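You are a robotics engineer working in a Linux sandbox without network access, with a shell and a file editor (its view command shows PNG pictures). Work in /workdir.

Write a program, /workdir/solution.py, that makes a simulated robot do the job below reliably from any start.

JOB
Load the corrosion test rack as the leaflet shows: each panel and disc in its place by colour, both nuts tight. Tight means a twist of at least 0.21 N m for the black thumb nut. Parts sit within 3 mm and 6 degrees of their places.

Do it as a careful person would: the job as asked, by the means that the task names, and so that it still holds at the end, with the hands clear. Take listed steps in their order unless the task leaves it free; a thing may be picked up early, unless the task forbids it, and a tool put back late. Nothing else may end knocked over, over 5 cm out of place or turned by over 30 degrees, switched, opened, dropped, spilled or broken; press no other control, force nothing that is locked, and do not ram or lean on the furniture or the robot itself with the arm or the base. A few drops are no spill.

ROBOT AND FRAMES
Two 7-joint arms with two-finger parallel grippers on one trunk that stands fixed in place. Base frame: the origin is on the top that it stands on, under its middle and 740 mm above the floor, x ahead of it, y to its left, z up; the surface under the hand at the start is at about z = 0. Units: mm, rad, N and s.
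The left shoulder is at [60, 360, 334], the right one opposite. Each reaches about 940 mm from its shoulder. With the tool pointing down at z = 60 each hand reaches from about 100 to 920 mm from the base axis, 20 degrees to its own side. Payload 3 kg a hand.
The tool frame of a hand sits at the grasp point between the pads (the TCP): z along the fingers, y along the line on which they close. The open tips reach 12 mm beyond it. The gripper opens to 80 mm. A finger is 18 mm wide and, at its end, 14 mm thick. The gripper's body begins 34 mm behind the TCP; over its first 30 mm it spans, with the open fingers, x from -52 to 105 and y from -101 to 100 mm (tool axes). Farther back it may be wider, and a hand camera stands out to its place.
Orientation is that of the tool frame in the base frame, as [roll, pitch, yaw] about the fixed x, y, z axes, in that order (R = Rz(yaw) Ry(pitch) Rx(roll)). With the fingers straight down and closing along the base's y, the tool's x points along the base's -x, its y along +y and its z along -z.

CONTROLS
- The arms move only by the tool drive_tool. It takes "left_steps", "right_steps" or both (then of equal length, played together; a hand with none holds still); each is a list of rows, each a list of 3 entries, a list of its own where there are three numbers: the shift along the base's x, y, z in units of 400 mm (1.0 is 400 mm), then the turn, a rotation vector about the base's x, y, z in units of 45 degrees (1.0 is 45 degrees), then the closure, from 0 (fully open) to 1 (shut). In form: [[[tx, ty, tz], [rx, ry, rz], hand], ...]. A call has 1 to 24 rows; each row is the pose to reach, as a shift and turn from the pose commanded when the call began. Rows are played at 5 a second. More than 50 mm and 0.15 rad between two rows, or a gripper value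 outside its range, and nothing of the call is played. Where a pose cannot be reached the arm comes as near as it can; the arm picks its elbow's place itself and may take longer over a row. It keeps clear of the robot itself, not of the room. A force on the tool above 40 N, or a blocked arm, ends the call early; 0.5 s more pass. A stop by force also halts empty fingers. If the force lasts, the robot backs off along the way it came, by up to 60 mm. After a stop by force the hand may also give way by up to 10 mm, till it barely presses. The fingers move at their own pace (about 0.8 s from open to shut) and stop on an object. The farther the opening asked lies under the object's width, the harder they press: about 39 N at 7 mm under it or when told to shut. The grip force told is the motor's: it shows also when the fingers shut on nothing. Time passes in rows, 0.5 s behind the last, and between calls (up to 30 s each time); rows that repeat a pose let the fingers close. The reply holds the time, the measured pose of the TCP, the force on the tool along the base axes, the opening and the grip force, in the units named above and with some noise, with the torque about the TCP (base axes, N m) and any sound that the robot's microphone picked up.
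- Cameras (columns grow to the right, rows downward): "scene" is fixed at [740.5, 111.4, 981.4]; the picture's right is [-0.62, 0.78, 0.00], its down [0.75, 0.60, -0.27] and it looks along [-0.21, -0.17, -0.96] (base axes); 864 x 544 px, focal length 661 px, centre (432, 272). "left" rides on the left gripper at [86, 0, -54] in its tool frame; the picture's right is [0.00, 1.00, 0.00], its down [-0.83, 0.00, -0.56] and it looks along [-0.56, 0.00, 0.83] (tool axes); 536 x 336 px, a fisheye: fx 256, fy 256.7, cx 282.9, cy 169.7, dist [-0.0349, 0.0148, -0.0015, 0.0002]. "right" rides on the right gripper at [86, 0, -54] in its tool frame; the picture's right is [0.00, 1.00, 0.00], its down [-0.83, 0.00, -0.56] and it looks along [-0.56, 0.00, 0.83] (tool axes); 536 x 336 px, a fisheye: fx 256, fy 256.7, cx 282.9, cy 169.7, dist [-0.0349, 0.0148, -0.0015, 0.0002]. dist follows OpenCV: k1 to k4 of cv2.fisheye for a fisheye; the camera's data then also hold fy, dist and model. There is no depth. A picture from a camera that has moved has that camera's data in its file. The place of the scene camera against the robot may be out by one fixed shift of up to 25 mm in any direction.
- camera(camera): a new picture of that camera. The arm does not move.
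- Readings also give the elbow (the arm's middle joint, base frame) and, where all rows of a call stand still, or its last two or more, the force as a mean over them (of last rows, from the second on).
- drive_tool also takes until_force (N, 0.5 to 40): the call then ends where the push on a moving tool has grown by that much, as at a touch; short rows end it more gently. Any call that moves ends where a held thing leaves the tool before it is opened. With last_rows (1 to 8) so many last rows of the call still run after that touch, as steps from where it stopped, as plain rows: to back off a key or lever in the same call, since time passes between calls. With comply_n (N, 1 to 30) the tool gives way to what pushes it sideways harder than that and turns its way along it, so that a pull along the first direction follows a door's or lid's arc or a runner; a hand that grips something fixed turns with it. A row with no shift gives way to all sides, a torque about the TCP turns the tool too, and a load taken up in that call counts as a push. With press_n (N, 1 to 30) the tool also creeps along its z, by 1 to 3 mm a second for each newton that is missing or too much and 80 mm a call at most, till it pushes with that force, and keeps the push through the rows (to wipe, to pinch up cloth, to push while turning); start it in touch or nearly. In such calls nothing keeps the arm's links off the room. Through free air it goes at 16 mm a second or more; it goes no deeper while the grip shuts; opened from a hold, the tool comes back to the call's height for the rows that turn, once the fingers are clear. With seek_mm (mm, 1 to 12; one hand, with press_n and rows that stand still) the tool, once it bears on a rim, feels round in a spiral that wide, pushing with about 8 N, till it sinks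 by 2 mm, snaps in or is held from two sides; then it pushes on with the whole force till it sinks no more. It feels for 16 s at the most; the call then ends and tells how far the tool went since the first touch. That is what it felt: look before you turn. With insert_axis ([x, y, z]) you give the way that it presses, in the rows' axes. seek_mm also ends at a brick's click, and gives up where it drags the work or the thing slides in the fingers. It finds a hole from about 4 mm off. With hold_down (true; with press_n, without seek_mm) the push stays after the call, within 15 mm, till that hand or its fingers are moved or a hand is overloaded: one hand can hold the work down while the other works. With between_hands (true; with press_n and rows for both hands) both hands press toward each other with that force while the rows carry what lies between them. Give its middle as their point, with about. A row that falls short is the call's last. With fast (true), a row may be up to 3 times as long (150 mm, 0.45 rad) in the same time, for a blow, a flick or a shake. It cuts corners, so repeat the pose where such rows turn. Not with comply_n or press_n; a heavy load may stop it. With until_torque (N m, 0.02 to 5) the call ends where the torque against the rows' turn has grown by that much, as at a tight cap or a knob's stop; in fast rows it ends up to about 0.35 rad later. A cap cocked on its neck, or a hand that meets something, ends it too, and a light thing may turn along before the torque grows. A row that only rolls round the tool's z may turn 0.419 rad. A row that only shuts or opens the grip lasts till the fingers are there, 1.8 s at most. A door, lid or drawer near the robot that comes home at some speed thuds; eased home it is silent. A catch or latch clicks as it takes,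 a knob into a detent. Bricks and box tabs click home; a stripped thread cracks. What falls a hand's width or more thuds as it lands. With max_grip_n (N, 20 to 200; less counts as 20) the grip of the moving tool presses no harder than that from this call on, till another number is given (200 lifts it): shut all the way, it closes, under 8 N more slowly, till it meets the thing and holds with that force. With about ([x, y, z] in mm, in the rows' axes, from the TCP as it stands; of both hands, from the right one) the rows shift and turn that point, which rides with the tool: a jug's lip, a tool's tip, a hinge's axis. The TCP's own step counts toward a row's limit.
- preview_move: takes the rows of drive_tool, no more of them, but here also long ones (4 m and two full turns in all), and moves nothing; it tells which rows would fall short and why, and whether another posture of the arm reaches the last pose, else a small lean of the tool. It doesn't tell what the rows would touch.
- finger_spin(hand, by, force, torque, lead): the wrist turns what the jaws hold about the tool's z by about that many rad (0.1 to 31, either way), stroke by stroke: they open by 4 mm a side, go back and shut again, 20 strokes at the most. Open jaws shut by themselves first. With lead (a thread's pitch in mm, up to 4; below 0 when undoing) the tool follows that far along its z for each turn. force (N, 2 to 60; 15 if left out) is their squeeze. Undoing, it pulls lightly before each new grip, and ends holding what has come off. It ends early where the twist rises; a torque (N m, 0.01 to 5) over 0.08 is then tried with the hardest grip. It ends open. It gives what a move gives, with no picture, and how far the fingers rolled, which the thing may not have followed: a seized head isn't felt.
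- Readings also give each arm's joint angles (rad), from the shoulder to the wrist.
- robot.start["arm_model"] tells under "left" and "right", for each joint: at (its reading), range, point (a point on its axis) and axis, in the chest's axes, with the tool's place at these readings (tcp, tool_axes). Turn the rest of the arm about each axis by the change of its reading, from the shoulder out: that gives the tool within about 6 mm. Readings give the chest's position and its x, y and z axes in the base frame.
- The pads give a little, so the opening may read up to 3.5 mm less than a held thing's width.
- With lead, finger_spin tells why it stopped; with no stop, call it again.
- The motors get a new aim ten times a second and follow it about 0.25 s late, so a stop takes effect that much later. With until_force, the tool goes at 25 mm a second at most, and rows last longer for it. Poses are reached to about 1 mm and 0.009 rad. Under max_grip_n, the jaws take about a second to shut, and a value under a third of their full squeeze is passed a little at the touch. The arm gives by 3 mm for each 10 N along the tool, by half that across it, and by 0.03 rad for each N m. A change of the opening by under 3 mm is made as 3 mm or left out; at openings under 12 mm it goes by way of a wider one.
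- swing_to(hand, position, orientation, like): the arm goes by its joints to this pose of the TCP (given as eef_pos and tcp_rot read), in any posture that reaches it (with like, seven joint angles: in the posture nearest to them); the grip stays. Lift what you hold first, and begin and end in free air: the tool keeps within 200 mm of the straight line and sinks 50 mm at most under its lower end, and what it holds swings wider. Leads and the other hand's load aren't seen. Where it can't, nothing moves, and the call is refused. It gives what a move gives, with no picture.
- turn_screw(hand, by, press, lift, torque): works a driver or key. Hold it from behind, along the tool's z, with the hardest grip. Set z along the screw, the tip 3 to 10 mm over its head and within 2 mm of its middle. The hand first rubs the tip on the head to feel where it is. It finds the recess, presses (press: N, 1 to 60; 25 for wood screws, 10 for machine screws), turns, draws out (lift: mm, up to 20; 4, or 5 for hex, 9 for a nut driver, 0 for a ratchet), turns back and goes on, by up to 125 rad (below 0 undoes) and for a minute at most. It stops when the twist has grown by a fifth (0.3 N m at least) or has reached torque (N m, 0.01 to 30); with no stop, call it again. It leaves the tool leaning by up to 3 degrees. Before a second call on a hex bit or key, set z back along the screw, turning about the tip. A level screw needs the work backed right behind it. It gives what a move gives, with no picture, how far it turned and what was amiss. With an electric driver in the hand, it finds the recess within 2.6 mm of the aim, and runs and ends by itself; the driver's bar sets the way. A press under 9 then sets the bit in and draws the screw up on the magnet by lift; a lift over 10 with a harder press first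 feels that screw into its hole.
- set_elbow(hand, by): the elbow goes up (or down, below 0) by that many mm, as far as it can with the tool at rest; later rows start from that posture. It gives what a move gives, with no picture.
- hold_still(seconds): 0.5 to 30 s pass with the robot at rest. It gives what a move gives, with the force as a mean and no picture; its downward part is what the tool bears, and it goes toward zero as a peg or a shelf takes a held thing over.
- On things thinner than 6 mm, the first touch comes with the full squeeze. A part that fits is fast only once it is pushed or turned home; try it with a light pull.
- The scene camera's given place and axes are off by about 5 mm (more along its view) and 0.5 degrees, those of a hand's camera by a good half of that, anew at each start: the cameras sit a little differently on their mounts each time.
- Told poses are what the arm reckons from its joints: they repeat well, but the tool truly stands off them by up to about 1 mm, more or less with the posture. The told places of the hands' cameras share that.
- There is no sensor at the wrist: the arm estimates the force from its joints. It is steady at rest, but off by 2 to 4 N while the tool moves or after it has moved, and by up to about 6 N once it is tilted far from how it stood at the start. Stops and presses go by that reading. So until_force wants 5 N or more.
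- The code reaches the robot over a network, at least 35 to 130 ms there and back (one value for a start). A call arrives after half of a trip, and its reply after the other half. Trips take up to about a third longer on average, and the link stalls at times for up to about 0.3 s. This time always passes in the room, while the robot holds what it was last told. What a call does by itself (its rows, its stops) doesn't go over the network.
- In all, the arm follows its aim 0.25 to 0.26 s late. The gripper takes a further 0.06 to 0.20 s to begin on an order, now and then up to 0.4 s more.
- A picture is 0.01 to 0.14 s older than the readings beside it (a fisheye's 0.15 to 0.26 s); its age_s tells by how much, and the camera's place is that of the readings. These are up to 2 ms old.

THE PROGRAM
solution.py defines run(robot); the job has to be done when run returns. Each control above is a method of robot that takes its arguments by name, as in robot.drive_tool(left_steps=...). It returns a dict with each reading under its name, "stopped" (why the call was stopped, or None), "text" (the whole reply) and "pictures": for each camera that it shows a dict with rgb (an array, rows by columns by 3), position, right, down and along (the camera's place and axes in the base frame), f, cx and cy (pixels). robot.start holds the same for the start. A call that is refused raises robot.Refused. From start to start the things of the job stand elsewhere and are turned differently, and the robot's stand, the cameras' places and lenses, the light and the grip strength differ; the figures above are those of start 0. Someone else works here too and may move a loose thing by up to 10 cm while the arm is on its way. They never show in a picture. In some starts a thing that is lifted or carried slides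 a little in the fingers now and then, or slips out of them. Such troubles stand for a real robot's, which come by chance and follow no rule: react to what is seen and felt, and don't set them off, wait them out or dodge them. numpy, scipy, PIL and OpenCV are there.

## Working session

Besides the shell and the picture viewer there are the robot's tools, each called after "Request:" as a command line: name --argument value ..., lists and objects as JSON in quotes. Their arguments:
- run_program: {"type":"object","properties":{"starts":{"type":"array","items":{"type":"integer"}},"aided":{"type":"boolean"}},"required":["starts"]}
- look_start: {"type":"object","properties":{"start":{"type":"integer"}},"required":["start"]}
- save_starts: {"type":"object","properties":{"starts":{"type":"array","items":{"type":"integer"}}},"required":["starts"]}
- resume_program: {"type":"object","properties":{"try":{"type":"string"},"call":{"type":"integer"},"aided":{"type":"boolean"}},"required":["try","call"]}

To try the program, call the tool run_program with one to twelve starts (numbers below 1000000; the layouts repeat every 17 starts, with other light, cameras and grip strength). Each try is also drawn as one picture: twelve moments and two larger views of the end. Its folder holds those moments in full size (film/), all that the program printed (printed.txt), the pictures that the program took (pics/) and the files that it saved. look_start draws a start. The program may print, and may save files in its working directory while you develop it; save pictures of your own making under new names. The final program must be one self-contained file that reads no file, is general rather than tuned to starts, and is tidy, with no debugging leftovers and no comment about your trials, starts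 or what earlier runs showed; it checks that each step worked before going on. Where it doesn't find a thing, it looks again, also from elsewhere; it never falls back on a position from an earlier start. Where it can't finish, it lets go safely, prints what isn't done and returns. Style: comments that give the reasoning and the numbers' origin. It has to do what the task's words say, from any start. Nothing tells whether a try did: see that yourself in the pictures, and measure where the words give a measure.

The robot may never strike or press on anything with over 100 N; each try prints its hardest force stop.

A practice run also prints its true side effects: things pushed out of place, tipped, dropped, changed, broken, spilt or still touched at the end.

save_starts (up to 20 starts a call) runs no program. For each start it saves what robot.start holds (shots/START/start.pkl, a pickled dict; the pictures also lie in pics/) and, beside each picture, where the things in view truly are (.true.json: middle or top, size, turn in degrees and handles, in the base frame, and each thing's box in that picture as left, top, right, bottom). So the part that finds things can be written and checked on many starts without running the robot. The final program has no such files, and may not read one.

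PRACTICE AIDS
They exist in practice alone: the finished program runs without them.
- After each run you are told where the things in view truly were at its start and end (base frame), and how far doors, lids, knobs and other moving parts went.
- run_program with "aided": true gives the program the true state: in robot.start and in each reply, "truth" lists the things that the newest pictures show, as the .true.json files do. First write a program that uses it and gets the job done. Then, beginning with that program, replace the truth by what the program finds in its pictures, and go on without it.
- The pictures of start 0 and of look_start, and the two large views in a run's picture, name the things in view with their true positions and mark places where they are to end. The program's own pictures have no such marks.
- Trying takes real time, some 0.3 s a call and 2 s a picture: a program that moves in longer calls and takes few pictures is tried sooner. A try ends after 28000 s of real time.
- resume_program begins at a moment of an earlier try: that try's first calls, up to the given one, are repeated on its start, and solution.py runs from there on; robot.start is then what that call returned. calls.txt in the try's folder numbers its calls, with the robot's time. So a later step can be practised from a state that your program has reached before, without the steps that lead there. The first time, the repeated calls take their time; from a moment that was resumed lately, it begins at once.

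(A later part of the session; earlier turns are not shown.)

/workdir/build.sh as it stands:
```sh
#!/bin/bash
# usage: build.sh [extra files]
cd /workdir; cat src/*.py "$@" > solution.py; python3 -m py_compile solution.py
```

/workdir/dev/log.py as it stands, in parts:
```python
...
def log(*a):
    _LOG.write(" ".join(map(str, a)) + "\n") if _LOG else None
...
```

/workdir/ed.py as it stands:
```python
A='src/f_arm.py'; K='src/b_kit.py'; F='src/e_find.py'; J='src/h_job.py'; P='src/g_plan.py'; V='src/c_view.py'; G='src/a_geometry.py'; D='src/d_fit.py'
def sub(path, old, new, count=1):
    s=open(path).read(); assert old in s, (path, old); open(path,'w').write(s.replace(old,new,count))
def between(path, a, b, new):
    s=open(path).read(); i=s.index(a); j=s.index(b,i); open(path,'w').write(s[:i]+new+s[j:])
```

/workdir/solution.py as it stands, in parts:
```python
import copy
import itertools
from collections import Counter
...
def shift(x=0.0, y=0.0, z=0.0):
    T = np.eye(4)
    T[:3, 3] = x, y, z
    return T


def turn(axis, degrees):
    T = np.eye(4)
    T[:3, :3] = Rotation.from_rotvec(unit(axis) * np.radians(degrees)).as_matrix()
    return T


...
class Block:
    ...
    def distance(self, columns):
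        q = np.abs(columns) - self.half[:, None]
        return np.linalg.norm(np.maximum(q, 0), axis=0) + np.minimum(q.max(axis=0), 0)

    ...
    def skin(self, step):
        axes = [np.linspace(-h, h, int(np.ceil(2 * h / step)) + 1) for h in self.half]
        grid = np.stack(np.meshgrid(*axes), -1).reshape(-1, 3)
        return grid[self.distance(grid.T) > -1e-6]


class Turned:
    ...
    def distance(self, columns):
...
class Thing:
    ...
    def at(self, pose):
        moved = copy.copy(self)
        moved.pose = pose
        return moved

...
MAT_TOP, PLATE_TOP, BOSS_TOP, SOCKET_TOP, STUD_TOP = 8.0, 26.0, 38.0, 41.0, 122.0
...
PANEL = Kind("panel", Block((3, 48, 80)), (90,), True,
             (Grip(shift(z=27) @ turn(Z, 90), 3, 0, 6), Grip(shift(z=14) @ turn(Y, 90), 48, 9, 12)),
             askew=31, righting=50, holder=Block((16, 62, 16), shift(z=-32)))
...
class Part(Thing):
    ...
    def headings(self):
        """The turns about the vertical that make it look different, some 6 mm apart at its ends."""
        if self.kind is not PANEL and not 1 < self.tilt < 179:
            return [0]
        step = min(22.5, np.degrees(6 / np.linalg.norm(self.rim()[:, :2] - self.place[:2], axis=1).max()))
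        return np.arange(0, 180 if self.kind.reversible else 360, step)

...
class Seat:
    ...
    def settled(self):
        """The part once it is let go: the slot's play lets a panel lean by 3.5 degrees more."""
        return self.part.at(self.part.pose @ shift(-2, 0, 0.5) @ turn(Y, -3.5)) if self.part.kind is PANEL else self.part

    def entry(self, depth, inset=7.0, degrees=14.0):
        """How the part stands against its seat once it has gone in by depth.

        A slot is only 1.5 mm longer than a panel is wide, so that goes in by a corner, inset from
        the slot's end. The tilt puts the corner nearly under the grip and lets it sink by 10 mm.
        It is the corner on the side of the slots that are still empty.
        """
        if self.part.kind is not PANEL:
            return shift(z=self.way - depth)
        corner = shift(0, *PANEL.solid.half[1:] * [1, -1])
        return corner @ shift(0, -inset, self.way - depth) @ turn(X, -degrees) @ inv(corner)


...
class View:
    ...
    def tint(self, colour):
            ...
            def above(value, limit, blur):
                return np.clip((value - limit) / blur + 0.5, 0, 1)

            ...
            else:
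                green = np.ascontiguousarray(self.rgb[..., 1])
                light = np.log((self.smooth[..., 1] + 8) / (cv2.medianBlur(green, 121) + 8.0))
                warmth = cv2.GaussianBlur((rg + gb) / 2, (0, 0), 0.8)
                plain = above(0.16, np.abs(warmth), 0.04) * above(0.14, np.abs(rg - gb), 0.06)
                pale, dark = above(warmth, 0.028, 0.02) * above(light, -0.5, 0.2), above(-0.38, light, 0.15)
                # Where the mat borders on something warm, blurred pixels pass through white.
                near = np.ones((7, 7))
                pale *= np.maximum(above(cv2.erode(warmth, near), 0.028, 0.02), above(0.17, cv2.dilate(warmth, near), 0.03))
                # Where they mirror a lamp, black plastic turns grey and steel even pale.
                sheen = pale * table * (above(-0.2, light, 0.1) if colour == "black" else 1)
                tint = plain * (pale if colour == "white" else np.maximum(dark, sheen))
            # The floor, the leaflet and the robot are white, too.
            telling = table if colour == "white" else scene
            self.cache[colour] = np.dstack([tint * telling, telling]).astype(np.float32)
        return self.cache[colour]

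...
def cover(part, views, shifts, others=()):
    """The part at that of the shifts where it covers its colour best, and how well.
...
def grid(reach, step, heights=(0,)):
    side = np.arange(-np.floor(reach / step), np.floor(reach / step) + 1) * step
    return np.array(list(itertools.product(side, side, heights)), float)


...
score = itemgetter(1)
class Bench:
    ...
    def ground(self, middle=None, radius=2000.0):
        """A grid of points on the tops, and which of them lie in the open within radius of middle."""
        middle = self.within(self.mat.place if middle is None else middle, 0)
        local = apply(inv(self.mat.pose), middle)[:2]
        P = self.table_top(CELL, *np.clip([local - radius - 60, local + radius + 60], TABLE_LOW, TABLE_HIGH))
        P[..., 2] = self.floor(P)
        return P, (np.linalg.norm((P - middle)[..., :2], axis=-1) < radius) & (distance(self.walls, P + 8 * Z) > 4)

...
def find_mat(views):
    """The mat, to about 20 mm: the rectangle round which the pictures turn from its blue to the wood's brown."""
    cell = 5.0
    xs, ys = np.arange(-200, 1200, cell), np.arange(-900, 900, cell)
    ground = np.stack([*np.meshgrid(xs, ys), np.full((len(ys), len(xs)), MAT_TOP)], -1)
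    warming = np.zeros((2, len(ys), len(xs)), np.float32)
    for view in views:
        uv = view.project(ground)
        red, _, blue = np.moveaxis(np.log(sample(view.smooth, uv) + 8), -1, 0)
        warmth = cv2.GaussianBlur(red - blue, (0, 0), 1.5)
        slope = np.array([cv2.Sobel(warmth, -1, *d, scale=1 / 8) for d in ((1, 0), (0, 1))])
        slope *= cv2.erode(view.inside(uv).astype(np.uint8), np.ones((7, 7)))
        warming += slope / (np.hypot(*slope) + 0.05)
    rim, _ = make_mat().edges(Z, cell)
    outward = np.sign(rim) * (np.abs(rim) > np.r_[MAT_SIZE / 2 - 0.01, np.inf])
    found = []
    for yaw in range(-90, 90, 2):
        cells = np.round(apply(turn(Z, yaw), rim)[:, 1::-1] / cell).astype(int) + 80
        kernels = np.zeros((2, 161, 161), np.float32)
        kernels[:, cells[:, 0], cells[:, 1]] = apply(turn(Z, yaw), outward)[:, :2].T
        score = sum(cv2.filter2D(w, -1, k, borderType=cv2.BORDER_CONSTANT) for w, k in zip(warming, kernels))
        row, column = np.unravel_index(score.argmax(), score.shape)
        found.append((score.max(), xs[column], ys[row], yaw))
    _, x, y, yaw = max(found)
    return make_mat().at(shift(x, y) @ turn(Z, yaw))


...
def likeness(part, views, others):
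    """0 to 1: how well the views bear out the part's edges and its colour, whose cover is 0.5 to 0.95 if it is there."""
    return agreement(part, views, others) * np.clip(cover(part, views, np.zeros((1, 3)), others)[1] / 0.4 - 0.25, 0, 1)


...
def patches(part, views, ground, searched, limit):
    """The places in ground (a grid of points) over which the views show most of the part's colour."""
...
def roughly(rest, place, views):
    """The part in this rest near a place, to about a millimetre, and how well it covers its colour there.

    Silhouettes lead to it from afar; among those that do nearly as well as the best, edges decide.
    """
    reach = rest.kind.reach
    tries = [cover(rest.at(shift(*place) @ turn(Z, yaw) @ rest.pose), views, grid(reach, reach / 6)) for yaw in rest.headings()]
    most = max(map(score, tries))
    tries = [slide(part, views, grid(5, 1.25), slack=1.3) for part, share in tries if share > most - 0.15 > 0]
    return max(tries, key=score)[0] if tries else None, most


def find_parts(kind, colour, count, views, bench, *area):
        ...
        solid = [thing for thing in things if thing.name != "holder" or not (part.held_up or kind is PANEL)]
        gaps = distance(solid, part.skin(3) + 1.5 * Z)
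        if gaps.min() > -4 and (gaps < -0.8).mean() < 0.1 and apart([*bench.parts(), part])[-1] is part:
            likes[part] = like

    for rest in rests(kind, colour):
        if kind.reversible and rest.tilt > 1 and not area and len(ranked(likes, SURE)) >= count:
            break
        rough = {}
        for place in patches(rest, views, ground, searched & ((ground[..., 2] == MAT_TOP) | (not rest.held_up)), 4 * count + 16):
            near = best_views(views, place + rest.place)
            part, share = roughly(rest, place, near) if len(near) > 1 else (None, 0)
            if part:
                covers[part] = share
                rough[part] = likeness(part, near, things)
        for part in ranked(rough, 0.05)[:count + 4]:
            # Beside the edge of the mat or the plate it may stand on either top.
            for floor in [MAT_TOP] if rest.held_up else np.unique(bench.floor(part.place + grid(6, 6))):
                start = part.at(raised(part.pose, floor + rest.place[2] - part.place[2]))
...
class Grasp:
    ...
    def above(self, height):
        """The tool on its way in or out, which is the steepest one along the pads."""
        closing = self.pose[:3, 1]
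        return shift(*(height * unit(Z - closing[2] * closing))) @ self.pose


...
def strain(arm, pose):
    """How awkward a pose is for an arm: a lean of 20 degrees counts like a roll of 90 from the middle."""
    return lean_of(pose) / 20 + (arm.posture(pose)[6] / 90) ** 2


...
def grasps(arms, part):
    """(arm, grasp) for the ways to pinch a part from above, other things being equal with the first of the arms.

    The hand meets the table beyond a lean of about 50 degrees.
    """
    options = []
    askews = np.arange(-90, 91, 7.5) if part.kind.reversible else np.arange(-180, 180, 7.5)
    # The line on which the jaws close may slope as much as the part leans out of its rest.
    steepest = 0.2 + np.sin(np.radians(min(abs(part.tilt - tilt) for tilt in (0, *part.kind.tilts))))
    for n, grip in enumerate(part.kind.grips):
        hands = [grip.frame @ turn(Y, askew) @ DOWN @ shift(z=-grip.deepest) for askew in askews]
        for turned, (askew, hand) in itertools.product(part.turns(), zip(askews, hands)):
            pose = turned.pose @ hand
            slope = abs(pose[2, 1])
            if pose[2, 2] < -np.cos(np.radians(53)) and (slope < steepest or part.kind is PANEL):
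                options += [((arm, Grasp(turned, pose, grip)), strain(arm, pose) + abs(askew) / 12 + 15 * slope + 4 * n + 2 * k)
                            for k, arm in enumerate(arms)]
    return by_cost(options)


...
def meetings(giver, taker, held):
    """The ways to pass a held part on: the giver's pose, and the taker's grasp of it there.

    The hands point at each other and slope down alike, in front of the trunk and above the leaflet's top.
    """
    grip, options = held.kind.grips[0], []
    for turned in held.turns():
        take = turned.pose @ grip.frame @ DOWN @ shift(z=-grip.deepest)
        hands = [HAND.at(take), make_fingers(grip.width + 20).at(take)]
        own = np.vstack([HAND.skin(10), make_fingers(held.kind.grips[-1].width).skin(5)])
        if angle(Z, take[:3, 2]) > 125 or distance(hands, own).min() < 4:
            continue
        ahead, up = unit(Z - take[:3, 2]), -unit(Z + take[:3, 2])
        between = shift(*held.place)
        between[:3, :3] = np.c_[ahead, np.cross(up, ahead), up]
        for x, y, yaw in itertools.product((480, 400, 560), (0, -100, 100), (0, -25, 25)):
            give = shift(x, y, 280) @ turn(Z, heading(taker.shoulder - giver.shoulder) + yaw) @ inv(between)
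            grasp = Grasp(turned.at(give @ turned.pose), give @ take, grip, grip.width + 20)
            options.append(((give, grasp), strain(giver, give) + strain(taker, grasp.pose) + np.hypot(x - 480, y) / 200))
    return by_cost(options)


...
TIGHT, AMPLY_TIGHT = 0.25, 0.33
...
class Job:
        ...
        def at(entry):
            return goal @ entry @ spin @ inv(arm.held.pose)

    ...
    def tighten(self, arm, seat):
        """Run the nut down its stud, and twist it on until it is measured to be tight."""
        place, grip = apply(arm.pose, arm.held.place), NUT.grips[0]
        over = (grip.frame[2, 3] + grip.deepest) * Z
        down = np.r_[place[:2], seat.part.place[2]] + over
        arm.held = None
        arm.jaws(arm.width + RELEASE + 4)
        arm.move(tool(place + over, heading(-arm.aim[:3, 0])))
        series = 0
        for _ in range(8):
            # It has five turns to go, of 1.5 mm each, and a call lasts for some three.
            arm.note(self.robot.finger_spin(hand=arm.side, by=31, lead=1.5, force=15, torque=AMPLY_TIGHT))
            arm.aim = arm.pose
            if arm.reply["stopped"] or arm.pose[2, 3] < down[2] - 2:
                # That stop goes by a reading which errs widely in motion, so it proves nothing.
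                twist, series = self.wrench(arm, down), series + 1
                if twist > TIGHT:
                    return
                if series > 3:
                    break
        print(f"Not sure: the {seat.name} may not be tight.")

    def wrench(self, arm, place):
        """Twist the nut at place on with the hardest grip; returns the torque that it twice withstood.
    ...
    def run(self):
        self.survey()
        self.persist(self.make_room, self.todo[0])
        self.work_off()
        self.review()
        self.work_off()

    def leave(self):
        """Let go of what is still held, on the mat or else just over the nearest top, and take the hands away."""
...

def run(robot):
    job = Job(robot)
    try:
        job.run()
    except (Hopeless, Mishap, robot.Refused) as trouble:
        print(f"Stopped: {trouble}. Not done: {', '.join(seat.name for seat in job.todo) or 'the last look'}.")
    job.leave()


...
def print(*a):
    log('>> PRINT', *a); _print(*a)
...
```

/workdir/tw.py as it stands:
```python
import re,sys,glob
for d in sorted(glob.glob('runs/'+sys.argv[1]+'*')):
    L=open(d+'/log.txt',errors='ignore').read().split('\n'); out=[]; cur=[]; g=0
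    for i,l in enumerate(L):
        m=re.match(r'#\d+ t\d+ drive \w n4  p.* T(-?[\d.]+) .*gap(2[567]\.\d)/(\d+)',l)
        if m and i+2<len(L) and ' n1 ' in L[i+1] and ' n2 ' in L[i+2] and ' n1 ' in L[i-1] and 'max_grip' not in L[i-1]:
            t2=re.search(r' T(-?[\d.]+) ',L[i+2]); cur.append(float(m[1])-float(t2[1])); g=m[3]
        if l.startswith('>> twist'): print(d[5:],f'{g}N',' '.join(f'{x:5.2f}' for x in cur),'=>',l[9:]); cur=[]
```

```bash
cd /workdir && cat > e.py <<'E'
from ed import *
sub(G, 'import copy\n', '''"""Loads the corrosion test rack as its leaflet shows.

The hand cameras first look over the table, and are calibrated on the rack. Each thing is known as a
solid, and is found by laying that over the colours and edges in the pictures. Then the leaflet's steps
follow in their order: a part is looked at again, picked up, measured between the fingers, felt into its
seat and seen to be home. What has been moved, has slipped or lies the wrong way is searched for,
stood up or passed to the other hand, and its step is tried again.

Lengths are in mm, angles in degrees unless rad is named. A pose is a 4 x 4 matrix, in the base frame
unless another is named.
"""

import copy
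''')
sub(G, '''        grid = np.stack(np.meshgrid(*axes), -1).reshape(-1, 3)
        return grid[self.distance(grid.T) > -1e-6]''', '''        P = np.stack(np.meshgrid(*axes), -1).reshape(-1, 3)
        return P[self.distance(P.T) > -1e-6]''')
sub(K, '''        return self.part.at(self.part.pose @ shift(-2, 0, 0.5) @ turn(Y, -3.5)) if self.part.kind is PANEL else self.part
''', '''        if self.part.kind is not PANEL:
            return self.part
        return self.part.at(self.part.pose @ shift(-2, 0, 0.5) @ turn(Y, -3.5))
''')
sub(V, '''                pale *= np.maximum(above(cv2.erode(warmth, near), 0.028, 0.02), above(0.17, cv2.dilate(warmth, near), 0.03))
''', '''                pale *= np.maximum(above(cv2.erode(warmth, near), 0.028, 0.02),
                                   above(0.17, cv2.dilate(warmth, near), 0.03))
''')
sub(F, '''        score = sum(cv2.filter2D(w, -1, k, borderType=cv2.BORDER_CONSTANT) for w, k in zip(warming, kernels))
        row, column = np.unravel_index(score.argmax(), score.shape)
        found.append((score.max(), xs[column], ys[row], yaw))''', '''        match = sum(cv2.filter2D(w, -1, k, borderType=cv2.BORDER_CONSTANT) for w, k in zip(warming, kernels))
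        row, column = np.unravel_index(match.argmax(), match.shape)
        found.append((match.max(), xs[column], ys[row], yaw))''')
sub(F, '''"""0 to 1: how well the views bear out the part's edges and its colour, whose cover is 0.5 to 0.95 if it is there."""''',
 '''"""0 to 1: how well the views bear out the part's edges and colour. If it is there, its cover is 0.5 to 0.95."""''')
sub(F, '''    tries = [cover(rest.at(shift(*place) @ turn(Z, yaw) @ rest.pose), views, grid(reach, reach / 6)) for yaw in rest.headings()]
''', '''    tries = [cover(rest.at(shift(*place) @ turn(Z, yaw) @ rest.pose), views, grid(reach, reach / 6))
             for yaw in rest.headings()]
''')
sub(F, '''        rough = {}
        for place in patches(rest, views, ground, searched & ((ground[..., 2] == MAT_TOP) | (not rest.held_up)), 4 * count + 16):
''', '''        rough, possible = {}, searched & (ground[..., 2] == MAT_TOP) if rest.held_up else searched
        for place in patches(rest, views, ground, possible, 4 * count + 16):
''')
sub(P, '''                options += [((arm, Grasp(turned, pose, grip)), strain(arm, pose) + abs(askew) / 12 + 15 * slope + 4 * n + 2 * k)
                            for k, arm in enumerate(arms)]
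''', '''                cost = abs(askew) / 12 + 15 * slope + 4 * n
                options += [((arm, Grasp(turned, pose, grip)), cost + strain(arm, pose) + 2 * k)
                            for k, arm in enumerate(arms)]
''')
sub(P, '''            options.append(((give, grasp), strain(giver, give) + strain(taker, grasp.pose) + np.hypot(x - 480, y) / 200))
''', '''            cost = strain(giver, give) + strain(taker, grasp.pose) + np.hypot(x - 480, y) / 200
            options.append(((give, grasp), cost))
''')
sub(J, '''                if twist > TIGHT:
                    return
                if series > 3:
                    break
        print(f"Not sure: the {seat.name} may not be tight.")
''', '''                if twist > TIGHT:
                    print(f"The {seat.name} is tight: it withstands {twist:.2f} N m.")
                    return
                if series > 3:
                    break
        print(f"Not done: the {seat.name} couldn't be measured to be tight.")
''')
between(J, 'def run(robot):', '    job.leave()', '''def run(robot):
    job = Job(robot)
    try:
        job.run()
        print("All parts are seen in their places.")
    except Exception as trouble:    # whatever has ended the job, the hands have to let go
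        print(f"Stopped: {trouble}. Not done: {', '.join(seat.name for seat in job.todo) or 'the last look'}.")
''')
E
python3 e.py && ./build.sh && awk 'length>120{print FILENAME":"FNR": "length}' src/*.py; python3 - <<'E'
import ast,re,collections
s=open('/workdir/solution.py').read(); t=ast.parse(s)
names=collections.Counter(re.findall(r'[A-Za-z_][A-Za-z_0-9]*',s))
print([n for n,c in names.items() if c==1 and any(isinstance(x,(ast.FunctionDef,ast.ClassDef)) and x.name==n or isinstance(x,ast.Name) and x.id==n and isinstance(x.ctx,ast.Store) or isinstance(x,ast.alias) and x.name==n for x in ast.walk(t))])
E
tail -12 solution.py
```

```text
['numpy']
            with suppress(Hopeless):
                self.park(arm)


def run(robot):
    job = Job(robot)
    try:
        job.run()
        print("All parts are seen in their places.")
    except Exception as trouble:    # whatever has ended the job, the hands have to let go
        print(f"Stopped: {trouble}. Not done: {', '.join(seat.name for seat in job.todo) or 'the last look'}.")
    job.leave()
```

```bash
cd /workdir && cat >> dev/hooks.py <<'E'
_jobrun = Job.run
def _jobrun2(job):
    try: _jobrun(job)
    except (Hopeless, Mishap): raise
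    except Exception:
        log(traceback.format_exc()); raise
Job.run = _jobrun2
E
./build.sh dev/log.py dev/hooks.py
```

```text
(no output)
```

Request:
run_program --starts '[119,120,121,122,124,126,128,129,130,131,132,133]'

```text
start 119: the program ran to its end; ended at 1299 s after 570 calls; force stops 1, the hardest at 40 N; side effects: none; picture: runs/038_start119/film.png
truly, at the start (base frame, mm): steel disc middle [465.0, -246.0, 20.0], turned 90.0 degrees; nylon spacer middle [400.0, -402.0, 8.0], turned -45.0 degrees; copper disc middle [390.0, -312.0, 20.0], turned 90.0 degrees; nylon spacer middle [548.0, -297.0, 16.0], turned -133.0 degrees; brass disc middle [390.0, -180.0, 20.0], turned 90.0 degrees; nylon spacer middle [651.0, -318.0, 16.0], turned -135.0 degrees; steel disc middle [465.0, -312.0, 20.0], turned 90.0 degrees; nylon spacer middle [579.0, -349.0, 16.0], turned -101.0 degrees; copper disc middle [465.0, -180.0, 20.0], turned 90.0 degrees; nylon spacer middle [684.0, -247.0, 9.0], turned -86.0 degrees; brass disc middle [390.0, -246.0, 20.0], turned 90.0 degrees; nylon spacer middle [585.0, -242.0, 16.0], turned 155.0 degrees; red scribed panel middle [385.0, 300.0, 48.0], turned 90.0 degrees; white scribed panel middle [460.0, 215.0, 48.0], turned 90.0 degrees; blue scribed panel middle [385.0, 215.0, 48.0], turned 90.0 degrees; green scribed panel middle [460.0, 300.0, 48.0], turned 90.0 degrees
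truly, at the end (base frame, mm): steel disc middle [498.0, -87.0, 40.0], turned 134.0 degrees; copper disc middle [499.0, -4.0, 40.0], turned 164.0 degrees; nylon spacer middle [499.0, -4.0, 72.0], turned -28.0 degrees; brass disc middle [499.0, -4.0, 82.0], turned 177.0 degrees; nylon spacer middle [499.0, -4.0, 51.0], turned -44.0 degrees; steel disc middle [499.0, -4.0, 61.0], turned 180.0 degrees; nylon spacer middle [498.0, -87.0, 72.0], turned -44.0 degrees; copper disc middle [498.0, -87.0, 82.0], turned 119.0 degrees; nylon spacer middle [499.0, -4.0, 93.0], turned 118.0 degrees; brass disc middle [498.0, -87.0, 61.0], turned 134.0 degrees; nylon spacer middle [498.0, -87.0, 93.0], turned -160.0 degrees; red scribed panel middle [409.0, -86.0, 69.0], turned 89.0 degrees; white scribed panel middle [409.0, -23.0, 69.0], turned 89.0 degrees; blue scribed panel middle [410.0, 41.0, 69.0], turned 89.0 degrees; green scribed panel middle [411.0, 106.0, 69.0], turned 89.0 degrees; collector tube middle [500.0, 93.0, 71.0], turned 89.0 degrees
The black nut on stud 1 is tight: it withstands 0.48 N m.
The black nut on stud 2 is tight: it withstands 0.42 N m.
All parts are seen in their places.

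start 120: the program ran to its end; ended at 1382 s after 609 calls; force stops 0; side effects: none; picture: runs/038_start120/film.png
truly, at the start (base frame, mm): steel disc middle [573.0, -199.0, 20.0], turned 135.0 degrees; nylon spacer middle [590.0, -350.0, 8.0], turned -154.0 degrees; copper disc middle [567.0, -298.0, 20.0], turned 135.0 degrees; nylon spacer middle [645.0, -47.0, 16.0], turned 153.0 degrees; brass disc middle [474.0, -205.0, 20.0], turned 135.0 degrees; nylon spacer middle [722.0, -305.0, 8.0], turned 141.0 degrees; steel disc middle [620.0, -245.0, 20.0], turned 135.0 degrees; nylon spacer middle [678.0, -2.0, 8.0], turned 56.0 degrees; copper disc middle [527.0, -152.0, 20.0], turned 135.0 degrees; nylon spacer middle [696.0, -59.0, 16.0], turned 111.0 degrees; brass disc middle [520.0, -252.0, 20.0], turned 135.0 degrees; nylon spacer middle [724.0, -181.0, 16.0], turned 132.0 degrees; red scribed panel middle [131.0, 131.0, 48.0], turned 135.0 degrees; white scribed panel middle [244.0, 124.0, 48.0], turned 135.0 degrees; blue scribed panel middle [191.0, 71.0, 48.0], turned 135.0 degrees; green scribed panel middle [184.0, 184.0, 48.0], turned 135.0 degrees
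truly, at the end (base frame, mm): steel disc middle [483.0, -60.0, 40.0], turned 179.0 degrees; nylon spacer middle [482.0, -59.0, 72.0], turned -175.0 degrees; copper disc middle [424.0, -1.0, 40.0], turned -168.0 degrees; nylon spacer middle [483.0, -60.0, 93.0], turned -174.0 degrees; brass disc middle [424.0, -1.0, 82.0], turned 179.0 degrees; nylon spacer middle [483.0, -60.0, 51.0], turned -123.0 degrees; steel disc middle [424.0, -1.0, 61.0], turned -150.0 degrees; nylon spacer middle [424.0, -1.0, 93.0], turned 157.0 degrees; copper disc middle [483.0, -59.0, 82.0], turned 136.0 degrees; nylon spacer middle [424.0, -1.0, 72.0], turned 149.0 degrees; brass disc middle [483.0, -60.0, 61.0], turned 179.0 degrees; nylon spacer middle [424.0, -1.0, 51.0], turned -165.0 degrees; red scribed panel middle [420.0, -124.0, 69.0], turned 135.0 degrees; white scribed panel middle [375.0, -79.0, 69.0], turned 135.0 degrees; blue scribed panel middle [330.0, -34.0, 69.0], turned 135.0 degrees; green scribed panel middle [284.0, 12.0, 69.0], turned 135.0 degrees
The black nut on stud 1 is tight: it withstands 0.30 N m.
The black nut on stud 2 is tight: it withstands 0.34 N m.
All parts are seen in their places.

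start 121: the program ran to its end; ended at 1271 s after 557 calls; force stops 0; side effects: none; picture: runs/038_start121/film.png
truly, at the start (base frame, mm): steel disc middle [573.0, -199.0, 20.0], turned 135.0 degrees; nylon spacer middle [736.0, -334.0, 8.0], turned 82.0 degrees; copper disc middle [567.0, -298.0, 20.0], turned 135.0 degrees; nylon spacer middle [586.0, -117.0, 16.0], turned -54.0 degrees; brass disc middle [474.0, -205.0, 20.0], turned 135.0 degrees; nylon spacer middle [742.0, -264.0, 8.0], turned -141.0 degrees; steel disc middle [620.0, -245.0, 20.0], turned 135.0 degrees; nylon spacer middle [721.0, -87.0, 16.0], turned -78.0 degrees; copper disc middle [527.0, -152.0, 20.0], turned 135.0 degrees; nylon spacer middle [654.0, -1.0, 16.0], turned -155.0 degrees; brass disc middle [520.0, -252.0, 20.0], turned 135.0 degrees; nylon spacer middle [736.0, -204.0, 8.0], turned 49.0 degrees; red scribed panel middle [131.0, 131.0, 48.0], turned 135.0 degrees; white scribed panel middle [244.0, 124.0, 48.0], turned 135.0 degrees; blue scribed panel middle [191.0, 71.0, 48.0], turned 135.0 degrees; green scribed panel middle [184.0, 184.0, 48.0], turned 135.0 degrees
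truly, at the end (base frame, mm): steel disc middle [482.0, -65.0, 40.0], turned 179.0 degrees; nylon spacer middle [425.0, -5.0, 51.0], turned 166.0 degrees; copper disc middle [482.0, -65.0, 82.0], turned -152.0 degrees; nylon spacer middle [425.0, -5.0, 93.0], turned -26.0 degrees; brass disc middle [425.0, -5.0, 82.0], turned 178.0 degrees; nylon spacer middle [482.0, -65.0, 72.0], turned -83.0 degrees; steel disc middle [425.0, -5.0, 61.0], turned -158.0 degrees; nylon spacer middle [483.0, -65.0, 51.0], turned -38.0 degrees; copper disc middle [424.0, -5.0, 40.0], turned 148.0 degrees; nylon spacer middle [482.0, -66.0, 93.0], turned -112.0 degrees; brass disc middle [482.0, -65.0, 61.0], turned 178.0 degrees; nylon spacer middle [424.0, -5.0, 72.0], turned 48.0 degrees; red scribed panel middle [418.0, -128.0, 69.0], turned 134.0 degrees; white scribed panel middle [374.0, -81.0, 69.0], turned 134.0 degrees; blue scribed panel middle [329.0, -35.0, 69.0], turned 134.0 degrees; green scribed panel middle [286.0, 11.0, 69.0], turned 134.0 degrees
Trying again: the brass disc slipped out of the fingers.
The black nut on stud 1 is tight: it withstands 0.39 N m.
The black nut on stud 2 is tight: it withstands 0.45 N m.
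All parts are seen in their places.

start 122: the program ran to its end; ended at 1380 s after 649 calls; force stops 0; side effects: none; picture: runs/038_start122/film.png
truly, at the start (base frame, mm): steel disc middle [465.0, -446.0, 20.0], turned 90.0 degrees; nylon spacer middle [548.0, -542.0, 16.0], turned 126.0 degrees; copper disc middle [390.0, -512.0, 20.0], turned 90.0 degrees; nylon spacer middle [608.0, -562.0, 8.0], turned -19.0 degrees; brass disc middle [390.0, -380.0, 20.0], turned 90.0 degrees; nylon spacer middle [461.0, -627.0, 8.0], turned -66.0 degrees; steel disc middle [465.0, -512.0, 20.0], turned 90.0 degrees; nylon spacer middle [625.0, -457.0, 16.0], turned -9.0 degrees; copper disc middle [465.0, -380.0, 20.0], turned 90.0 degrees; nylon spacer middle [580.0, -607.0, 8.0], turned 86.0 degrees; brass disc middle [390.0, -446.0, 20.0], turned 90.0 degrees; nylon spacer middle [515.0, -420.0, 16.0], turned 31.0 degrees; red scribed panel middle [385.0, 100.0, 48.0], turned 90.0 degrees; white scribed panel middle [460.0, 15.0, 48.0], turned 90.0 degrees; blue scribed panel middle [385.0, 15.0, 48.0], turned 90.0 degrees; green scribed panel middle [460.0, 100.0, 48.0], turned 90.0 degrees
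truly, at the end (base frame, mm): steel disc middle [497.0, -284.0, 40.0], turned 165.0 degrees; nylon spacer middle [498.0, -284.0, 93.0], turned -158.0 degrees; copper disc middle [497.0, -201.0, 40.0], turned 170.0 degrees; brass disc middle [497.0, -201.0, 82.0], turned 105.0 degrees; steel disc middle [497.0, -201.0, 61.0], turned -180.0 degrees; copper disc middle [497.0, -284.0, 82.0], turned 118.0 degrees; brass disc middle [497.0, -284.0, 61.0], turned 168.0 degrees; nylon spacer middle [497.0, -201.0, 93.0], turned 92.0 degrees; red scribed panel middle [408.0, -286.0, 69.0], turned 90.0 degrees; white scribed panel middle [408.0, -222.0, 69.0], turned 90.0 degrees; blue scribed panel middle [408.0, -158.0, 69.0], turned 90.0 degrees; green scribed panel middle [408.0, -94.0, 69.0], turned 90.0 degrees; collector tube middle [497.0, -104.0, 71.0], turned 46.0 degrees; fog funnel middle [496.0, -104.0, 124.0], turned -60.0 degrees; black thumb nut middle [498.0, -284.0, 109.0], turned 25.0 degrees; black thumb nut middle [497.0, -201.0, 109.0], turned -146.0 degrees
The black nut on stud 1 is tight: it withstands 0.33 N m.
The black nut on stud 2 is tight: it withstands 0.38 N m.
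All parts are seen in their places.

start 124: the program ran to its end; ended at 1251 s after 555 calls; force stops 1, the hardest at 40 N; side effects: none; picture: runs/038_start124/film.png
truly, at the start (base frame, mm): steel disc middle [573.0, -199.0, 20.0], turned 135.0 degrees; nylon spacer middle [727.0, -109.0, 16.0], turned -85.0 degrees; copper disc middle [567.0, -298.0, 20.0], turned 135.0 degrees; nylon spacer middle [450.0, -262.0, 8.0], turned 101.0 degrees; brass disc middle [474.0, -205.0, 20.0], turned 135.0 degrees; nylon spacer middle [736.0, -232.0, 8.0], turned -8.0 degrees; steel disc middle [620.0, -245.0, 20.0], turned 135.0 degrees; nylon spacer middle [619.0, 30.0, 16.0], turned -102.0 degrees; copper disc middle [527.0, -152.0, 20.0], turned 135.0 degrees; nylon spacer middle [701.0, -369.0, 8.0], turned -158.0 degrees; brass disc middle [520.0, -252.0, 20.0], turned 135.0 degrees; nylon spacer middle [653.0, -113.0, 16.0], turned -129.0 degrees; red scribed panel middle [131.0, 131.0, 48.0], turned 135.0 degrees; white scribed panel middle [244.0, 124.0, 48.0], turned 135.0 degrees; blue scribed panel middle [191.0, 71.0, 48.0], turned 135.0 degrees; green scribed panel middle [184.0, 184.0, 48.0], turned 135.0 degrees
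truly, at the end (base frame, mm): steel disc middle [484.0, -59.0, 40.0], turned -180.0 degrees; nylon spacer middle [484.0, -59.0, 51.0], turned -32.0 degrees; copper disc middle [424.0, 0.0, 40.0], turned -165.0 degrees; nylon spacer middle [484.0, -58.0, 93.0], turned 101.0 degrees; brass disc middle [425.0, -1.0, 82.0], turned 180.0 degrees; nylon spacer middle [484.0, -58.0, 72.0], turned 53.0 degrees; steel disc middle [425.0, 0.0, 61.0], turned -151.0 degrees; nylon spacer middle [425.0, 0.0, 93.0], turned -180.0 degrees; copper disc middle [484.0, -59.0, 82.0], turned 134.0 degrees; nylon spacer middle [424.0, 0.0, 51.0], turned -71.0 degrees; brass disc middle [484.0, -59.0, 61.0], turned 178.0 degrees; nylon spacer middle [425.0, 0.0, 72.0], turned -56.0 degrees; red scribed panel middle [422.0, -123.0, 69.0], turned 135.0 degrees; white scribed panel middle [377.0, -78.0, 69.0], turned 135.0 degrees; blue scribed panel middle [331.0, -33.0, 69.0], turned 135.0 degrees; green scribed panel middle [286.0, 11.0, 69.0], turned 135.0 degrees
The black nut on stud 1 is tight: it withstands 0.39 N m.
The black nut on stud 2 is tight: it withstands 0.37 N m.
All parts are seen in their places.

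start 126: the program ran to its end; ended at 1444 s after 684 calls; force stops 0; side effects: none; picture: runs/038_start126/film.png
truly, at the start (base frame, mm): steel disc middle [573.0, -199.0, 20.0], turned 135.0 degrees; nylon spacer middle [746.0, -73.0, 8.0], turned -136.0 degrees; copper disc middle [567.0, -298.0, 20.0], turned 135.0 degrees; nylon spacer middle [723.0, -217.0, 8.0], turned -169.0 degrees; brass disc middle [474.0, -205.0, 20.0], turned 135.0 degrees; nylon spacer middle [615.0, -324.0, 8.0], turned -21.0 degrees; steel disc middle [620.0, -245.0, 20.0], turned 135.0 degrees; nylon spacer middle [703.0, -57.0, 16.0], turned -24.0 degrees; copper disc middle [527.0, -152.0, 20.0], turned 135.0 degrees; nylon spacer middle [644.0, -101.0, 16.0], turned -81.0 degrees; brass disc middle [520.0, -252.0, 20.0], turned 135.0 degrees; nylon spacer middle [679.0, -3.0, 9.0], turned -35.0 degrees; red scribed panel middle [131.0, 131.0, 48.0], turned 135.0 degrees; white scribed panel middle [244.0, 124.0, 48.0], turned 135.0 degrees; blue scribed panel middle [191.0, 71.0, 48.0], turned 135.0 degrees; green scribed panel middle [184.0, 184.0, 48.0], turned 135.0 degrees
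truly, at the end (base frame, mm): steel disc middle [483.0, -61.0, 40.0], turned 177.0 degrees; nylon spacer middle [483.0, -60.0, 51.0], turned -73.0 degrees; copper disc middle [484.0, -60.0, 82.0], turned -166.0 degrees; nylon spacer middle [483.0, -60.0, 72.0], turned -173.0 degrees; brass disc middle [426.0, -2.0, 82.0], turned 178.0 degrees; nylon spacer middle [426.0, -1.0, 72.0], turned -27.0 degrees; steel disc middle [425.0, -2.0, 61.0], turned -150.0 degrees; nylon spacer middle [425.0, -2.0, 51.0], turned 34.0 degrees; copper disc middle [425.0, -2.0, 40.0], turned 149.0 degrees; nylon spacer middle [484.0, -61.0, 93.0], turned -19.0 degrees; brass disc middle [483.0, -60.0, 61.0], turned 179.0 degrees; nylon spacer middle [425.0, -1.0, 93.0], turned -46.0 degrees; red scribed panel middle [421.0, -124.0, 69.0], turned 135.0 degrees; white scribed panel middle [376.0, -79.0, 69.0], turned 135.0 degrees; blue scribed panel middle [331.0, -34.0, 69.0], turned 135.0 degrees; green scribed panel middle [286.0, 12.0, 69.0], turned 135.0 degrees
The black nut on stud 1 is tight: it withstands 0.34 N m.
The black nut on stud 2 is tight: it withstands 0.43 N m.
All parts are seen in their places.

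start 128: the program ran to its end; ended at 1385 s after 680 calls; force stops 0; side effects: none; picture: runs/038_start128/film.png
truly, at the start (base frame, mm): steel disc middle [573.0, -199.0, 20.0], turned 135.0 degrees; nylon spacer middle [710.0, -146.0, 16.0], turned 44.0 degrees; copper disc middle [567.0, -298.0, 20.0], turned 135.0 degrees; nylon spacer middle [761.0, -212.0, 8.0], turned 77.0 degrees; brass disc middle [474.0, -205.0, 20.0], turned 135.0 degrees; nylon spacer middle [745.0, -118.0, 16.0], turned 79.0 degrees; steel disc middle [620.0, -245.0, 20.0], turned 135.0 degrees; nylon spacer middle [569.0, -371.0, 8.0], turned -25.0 degrees; copper disc middle [527.0, -152.0, 20.0], turned 135.0 degrees; nylon spacer middle [705.0, -199.0, 16.0], turned 48.0 degrees; brass disc middle [520.0, -252.0, 20.0], turned 135.0 degrees; nylon spacer middle [673.0, -295.0, 8.0], turned 8.0 degrees; red scribed panel middle [131.0, 131.0, 48.0], turned 135.0 degrees; white scribed panel middle [244.0, 124.0, 48.0], turned 135.0 degrees; blue scribed panel middle [191.0, 71.0, 48.0], turned 135.0 degrees; green scribed panel middle [184.0, 184.0, 48.0], turned 135.0 degrees
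truly, at the end (base frame, mm): steel disc middle [485.0, -57.0, 40.0], turned -180.0 degrees; nylon spacer middle [426.0, 1.0, 93.0], turned 113.0 degrees; copper disc middle [426.0, 1.0, 40.0], turned -161.0 degrees; nylon spacer middle [485.0, -58.0, 72.0], turned 140.0 degrees; brass disc middle [426.0, 1.0, 82.0], turned 179.0 degrees; nylon spacer middle [484.0, -58.0, 51.0], turned 145.0 degrees; steel disc middle [427.0, 1.0, 61.0], turned 120.0 degrees; nylon spacer middle [426.0, 1.0, 72.0], turned -14.0 degrees; copper disc middle [485.0, -58.0, 82.0], turned 134.0 degrees; nylon spacer middle [485.0, -58.0, 93.0], turned 106.0 degrees; brass disc middle [484.0, -58.0, 61.0], turned 179.0 degrees; nylon spacer middle [426.0, 2.0, 51.0], turned 100.0 degrees; red scribed panel middle [422.0, -122.0, 69.0], turned 135.0 degrees; white scribed panel middle [377.0, -76.0, 69.0], turned 135.0 degrees; blue scribed panel middle [332.0, -31.0, 69.0], turned 135.0 degrees; green scribed panel middle [287.0, 14.0, 69.0], turned 135.0 degrees
Trying again: the steel disc slipped out of the fingers.
Trying again: the steel disc slipped out of the fingers.
Trying again: the steel disc is no longer where it was.
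Trying again: the steel disc doesn't lie as was thought.
The black nut on stud 1 is tight: it withstands 0.42 N m.
The black nut on stud 2 is tight: it withstands 0.39 N m.
All parts are seen in their places.

start 129: the program ran to its end; ended at 1337 s after 599 calls; force stops 0; side effects: none; picture: runs/038_start129/film.png
truly, at the start (base frame, mm): steel disc middle [465.0, -346.0, 20.0], turned 90.0 degrees; nylon spacer middle [551.0, -517.0, 8.0], turned -84.0 degrees; copper disc middle [390.0, -412.0, 20.0], turned 90.0 degrees; nylon spacer middle [653.0, -223.0, 16.0], turned -92.0 degrees; brass disc middle [390.0, -280.0, 20.0], turned 90.0 degrees; nylon spacer middle [659.0, -332.0, 16.0], turned 156.0 degrees; steel disc middle [465.0, -412.0, 20.0], turned 90.0 degrees; nylon spacer middle [617.0, -221.0, 16.0], turned -98.0 degrees; copper disc middle [465.0, -280.0, 20.0], turned 90.0 degrees; nylon spacer middle [504.0, -530.0, 8.0], turned 150.0 degrees; brass disc middle [390.0, -346.0, 20.0], turned 90.0 degrees; nylon spacer middle [655.0, -399.0, 16.0], turned 68.0 degrees; red scribed panel middle [385.0, 200.0, 48.0], turned 90.0 degrees; white scribed panel middle [460.0, 115.0, 48.0], turned 90.0 degrees; blue scribed panel middle [385.0, 115.0, 48.0], turned 90.0 degrees; green scribed panel middle [460.0, 200.0, 48.0], turned 90.0 degrees
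truly, at the end (base frame, mm): steel disc middle [500.0, -104.0, 61.0], turned 166.0 degrees; copper disc middle [499.0, -104.0, 40.0], turned -179.0 degrees; nylon spacer middle [499.0, -187.0, 93.0], turned -33.0 degrees; brass disc middle [499.0, -104.0, 82.0], turned 151.0 degrees; steel disc middle [498.0, -187.0, 40.0], turned 163.0 degrees; nylon spacer middle [500.0, -104.0, 93.0], turned 9.0 degrees; copper disc middle [498.0, -186.0, 82.0], turned 119.0 degrees; nylon spacer middle [499.0, -103.0, 72.0], turned -128.0 degrees; brass disc middle [499.0, -187.0, 61.0], turned 149.0 degrees; red scribed panel middle [409.0, -187.0, 69.0], turned 89.0 degrees; white scribed panel middle [410.0, -123.0, 69.0], turned 89.0 degrees; blue scribed panel middle [411.0, -59.0, 69.0], turned 89.0 degrees; green scribed panel middle [411.0, 6.0, 69.0], turned 89.0 degrees; collector tube middle [501.0, -7.0, 71.0], turned 74.0 degrees; fog funnel middle [501.0, -7.0, 124.0], turned 85.0 degrees; black thumb nut middle [499.0, -187.0, 109.0], turned 16.0 degrees
The black nut on stud 1 is tight: it withstands 0.36 N m.
The black nut on stud 2 is tight: it withstands 0.46 N m.
All parts are seen in their places.

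start 130: the program ran to its end; ended at 1261 s after 560 calls; force stops 0; side effects: none; picture: runs/038_start130/film.png
truly, at the start (base frame, mm): steel disc middle [465.0, -246.0, 20.0], turned 90.0 degrees; nylon spacer middle [597.0, -284.0, 16.0], turned -103.0 degrees; copper disc middle [390.0, -312.0, 20.0], turned 90.0 degrees; nylon spacer middle [652.0, -212.0, 16.0], turned -40.0 degrees; brass disc middle [390.0, -180.0, 20.0], turned 90.0 degrees; nylon spacer middle [432.0, -419.0, 8.0], turned 121.0 degrees; steel disc middle [465.0, -312.0, 20.0], turned 90.0 degrees; nylon spacer middle [639.0, -396.0, 8.0], turned -154.0 degrees; copper disc middle [465.0, -180.0, 20.0], turned 90.0 degrees; nylon spacer middle [656.0, -270.0, 16.0], turned -41.0 degrees; brass disc middle [390.0, -246.0, 20.0], turned 90.0 degrees; nylon spacer middle [584.0, -404.0, 8.0], turned 91.0 degrees; red scribed panel middle [385.0, 300.0, 48.0], turned 90.0 degrees; white scribed panel middle [460.0, 215.0, 48.0], turned 90.0 degrees; blue scribed panel middle [385.0, 215.0, 48.0], turned 90.0 degrees; green scribed panel middle [460.0, 300.0, 48.0], turned 90.0 degrees
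truly, at the end (base frame, mm): steel disc middle [501.0, -1.0, 61.0], turned 164.0 degrees; nylon spacer middle [501.0, -2.0, 93.0], turned -24.0 degrees; copper disc middle [501.0, -1.0, 40.0], turned 165.0 degrees; nylon spacer middle [501.0, -1.0, 51.0], turned 4.0 degrees; brass disc middle [501.0, -1.0, 82.0], turned 165.0 degrees; nylon spacer middle [501.0, -85.0, 51.0], turned -140.0 degrees; steel disc middle [500.0, -84.0, 40.0], turned 150.0 degrees; nylon spacer middle [501.0, -85.0, 72.0], turned -93.0 degrees; copper disc middle [500.0, -84.0, 82.0], turned 119.0 degrees; nylon spacer middle [501.0, -1.0, 72.0], turned 33.0 degrees; brass disc middle [500.0, -84.0, 61.0], turned 135.0 degrees; nylon spacer middle [501.0, -85.0, 93.0], turned 151.0 degrees; red scribed panel middle [411.0, -85.0, 69.0], turned 90.0 degrees; white scribed panel middle [411.0, -21.0, 69.0], turned 90.0 degrees; blue scribed panel middle [412.0, 42.0, 69.0], turned 90.0 degrees; green scribed panel middle [412.0, 107.0, 69.0], turned 90.0 degrees
Trying again: the white spacer is no longer where it was.
The black nut on stud 1 is tight: it withstands 0.47 N m.
The black nut on stud 2 is tight: it withstands 0.45 N m.
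All parts are seen in their places.

start 131: the program ran to its end; ended at 896 s after 518 calls; force stops 0; side effects: salt spacer00 on the floor; picture: runs/038_start131/film.png
truly, at the start (base frame, mm): steel disc middle [573.0, -199.0, 20.0], turned 135.0 degrees; nylon spacer middle [573.0, -364.0, 8.0], turned 169.0 degrees; copper disc middle [567.0, -298.0, 20.0], turned 135.0 degrees; nylon spacer middle [816.0, -154.0, 8.0], turned -87.0 degrees; brass disc middle [474.0, -205.0, 20.0], turned 135.0 degrees; nylon spacer middle [680.0, -115.0, 16.0], turned 65.0 degrees; steel disc middle [620.0, -245.0, 20.0], turned 135.0 degrees; nylon spacer middle [714.0, -308.0, 8.0], turned 72.0 degrees; copper disc middle [527.0, -152.0, 20.0], turned 135.0 degrees; nylon spacer middle [704.0, -73.0, 16.0], turned -132.0 degrees; brass disc middle [520.0, -252.0, 20.0], turned 135.0 degrees; nylon spacer middle [758.0, -181.0, 8.0], turned -71.0 degrees; red scribed panel middle [131.0, 131.0, 48.0], turned 135.0 degrees; white scribed panel middle [244.0, 124.0, 48.0], turned 135.0 degrees; blue scribed panel middle [191.0, 71.0, 48.0], turned 135.0 degrees; green scribed panel middle [184.0, 184.0, 48.0], turned 135.0 degrees
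truly, at the end (base frame, mm): steel disc middle [484.0, -63.0, 41.0], turned -180.0 degrees; copper disc middle [425.0, -4.0, 41.0], turned -166.0 degrees; nylon spacer middle [425.0, -5.0, 51.0], turned -15.0 degrees; brass disc middle [425.0, -4.0, 83.0], turned 179.0 degrees; nylon spacer middle [484.0, -63.0, 93.0], turned 125.0 degrees; steel disc middle [425.0, -4.0, 62.0], turned -153.0 degrees; nylon spacer middle [484.0, -64.0, 72.0], turned 137.0 degrees; copper disc middle [484.0, -63.0, 83.0], turned 135.0 degrees; nylon spacer middle [483.0, -63.0, 51.0], turned -96.0 degrees; brass disc middle [484.0, -63.0, 62.0], turned 176.0 degrees; nylon spacer middle [426.0, -4.0, 72.0], turned -66.0 degrees; red scribed panel middle [421.0, -127.0, 69.0], turned 134.0 degrees; white scribed panel middle [376.0, -81.0, 69.0], turned 134.0 degrees; blue scribed panel middle [331.0, -35.0, 69.0], turned 134.0 degrees; green scribed panel middle [286.0, 10.0, 69.0], turned 134.0 degrees; collector tube middle [258.0, 272.0, 53.0], turned 135.0 degrees
Trying again: the white spacer slipped out of the fingers.
Stopped: no white spacer is to be found. Not done: white spacer on stud 2, black nut on stud 1, black nut on stud 2, tube in the socket, funnel on the tube.

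start 132: the program ran to its end; ended at 1590 s after 743 calls; force stops 0; side effects: none; picture: runs/038_start132/film.png
truly, at the start (base frame, mm): steel disc middle [465.0, -246.0, 20.0], turned 90.0 degrees; nylon spacer middle [356.0, -130.0, 16.0], turned 93.0 degrees; copper disc middle [390.0, -312.0, 20.0], turned 90.0 degrees; nylon spacer middle [447.0, -452.0, 8.0], turned 76.0 degrees; brass disc middle [390.0, -180.0, 20.0], turned 90.0 degrees; nylon spacer middle [569.0, -159.0, 16.0], turned 92.0 degrees; steel disc middle [465.0, -312.0, 20.0], turned 90.0 degrees; nylon spacer middle [545.0, -408.0, 8.0], turned 34.0 degrees; copper disc middle [465.0, -180.0, 20.0], turned 90.0 degrees; nylon spacer middle [648.0, -189.0, 16.0], turned 159.0 degrees; brass disc middle [390.0, -246.0, 20.0], turned 90.0 degrees; nylon spacer middle [553.0, -276.0, 16.0], turned 50.0 degrees; red scribed panel middle [385.0, 300.0, 48.0], turned 90.0 degrees; white scribed panel middle [460.0, 215.0, 48.0], turned 90.0 degrees; blue scribed panel middle [385.0, 215.0, 48.0], turned 90.0 degrees; green scribed panel middle [460.0, 300.0, 48.0], turned 90.0 degrees
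truly, at the end (base frame, mm): steel disc middle [495.0, -84.0, 40.0], turned 135.0 degrees; nylon spacer middle [497.0, -1.0, 93.0], turned 47.0 degrees; copper disc middle [496.0, 0.0, 40.0], turned 164.0 degrees; nylon spacer middle [496.0, -84.0, 51.0], turned 149.0 degrees; brass disc middle [497.0, -1.0, 82.0], turned 164.0 degrees; nylon spacer middle [496.0, -83.0, 93.0], turned 105.0 degrees; steel disc middle [497.0, 0.0, 61.0], turned 140.0 degrees; nylon spacer middle [497.0, 0.0, 51.0], turned 110.0 degrees; copper disc middle [496.0, -83.0, 82.0], turned 119.0 degrees; nylon spacer middle [496.0, -83.0, 72.0], turned -148.0 degrees; brass disc middle [496.0, -83.0, 61.0], turned 119.0 degrees; nylon spacer middle [497.0, -1.0, 72.0], turned 121.0 degrees; red scribed panel middle [406.0, -84.0, 69.0], turned 89.0 degrees; white scribed panel middle [407.0, -19.0, 69.0], turned 89.0 degrees; blue scribed panel middle [408.0, 45.0, 69.0], turned 89.0 degrees; green scribed panel middle [409.0, 109.0, 69.0], turned 89.0 degrees
Trying again: the steel disc slipped out of the fingers.
Trying again: the steel disc slipped out of the fingers.
Trying again: the jaws didn't shut on the steel disc.
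Trying again: the jaws didn't shut on the steel disc.
Trying again: the jaws didn't shut on the steel disc.
Trying again: the jaws didn't shut on the steel disc.
Trying again: the jaws didn't shut on the steel disc.
The black nut on stud 1 is tight: it withstands 0.38 N m.
The black nut on stud 2 is tight: it withstands 0.36 N m.
All parts are seen in their places.

start 133: the program ran to its end; ended at 1736 s after 798 calls; force stops 0; side effects: none; picture: runs/038_start133/film.png
truly, at the start (base frame, mm): steel disc middle [609.0, -234.0, 20.0], turned 135.0 degrees; nylon spacer middle [839.0, -225.0, 8.0], turned -126.0 degrees; copper disc middle [602.0, -334.0, 20.0], turned 135.0 degrees; nylon spacer middle [745.0, -216.0, 16.0], turned 148.0 degrees; brass disc middle [509.0, -240.0, 20.0], turned 135.0 degrees; nylon spacer middle [762.0, -305.0, 8.0], turned -60.0 degrees; steel disc middle [655.0, -281.0, 20.0], turned 135.0 degrees; nylon spacer middle [443.0, -269.0, 9.0], turned -39.0 degrees; copper disc middle [562.0, -187.0, 20.0], turned 135.0 degrees; nylon spacer middle [750.0, -355.0, 8.0], turned 95.0 degrees; brass disc middle [556.0, -287.0, 20.0], turned 135.0 degrees; nylon spacer middle [614.0, -132.0, 16.0], turned -27.0 degrees; red scribed panel middle [166.0, 95.0, 48.0], turned 135.0 degrees; white scribed panel middle [279.0, 88.0, 48.0], turned 135.0 degrees; blue scribed panel middle [226.0, 35.0, 48.0], turned 135.0 degrees; green scribed panel middle [219.0, 148.0, 48.0], turned 135.0 degrees
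truly, at the end (base frame, mm): steel disc middle [522.0, -92.0, 40.0], turned -178.0 degrees; nylon spacer middle [461.0, -35.0, 51.0], turned -52.0 degrees; copper disc middle [461.0, -35.0, 40.0], turned -178.0 degrees; nylon spacer middle [461.0, -35.0, 72.0], turned -149.0 degrees; brass disc middle [462.0, -35.0, 82.0], turned -178.0 degrees; nylon spacer middle [522.0, -91.0, 72.0], turned 10.0 degrees; steel disc middle [461.0, -35.0, 61.0], turned -133.0 degrees; nylon spacer middle [462.0, -35.0, 93.0], turned -97.0 degrees; copper disc middle [522.0, -91.0, 82.0], turned 136.0 degrees; nylon spacer middle [522.0, -92.0, 51.0], turned -179.0 degrees; brass disc middle [522.0, -91.0, 61.0], turned -179.0 degrees; nylon spacer middle [522.0, -91.0, 93.0], turned 52.0 degrees; red scribed panel middle [462.0, -157.0, 69.0], turned 137.0 degrees; white scribed panel middle [415.0, -114.0, 69.0], turned 137.0 degrees; blue scribed panel middle [368.0, -70.0, 69.0], turned 137.0 degrees; green scribed panel middle [321.0, -27.0, 69.0], turned 137.0 degrees
Trying again: the green panel slipped out of the fingers.
Trying again: the copper disc slipped out of the fingers.
Trying again: the white spacer is no longer where it was.
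The black nut on stud 1 is tight: it withstands 0.26 N m.
The black nut on stud 2 is tight: it withstands 0.31 N m.
All parts are seen in their places.
```

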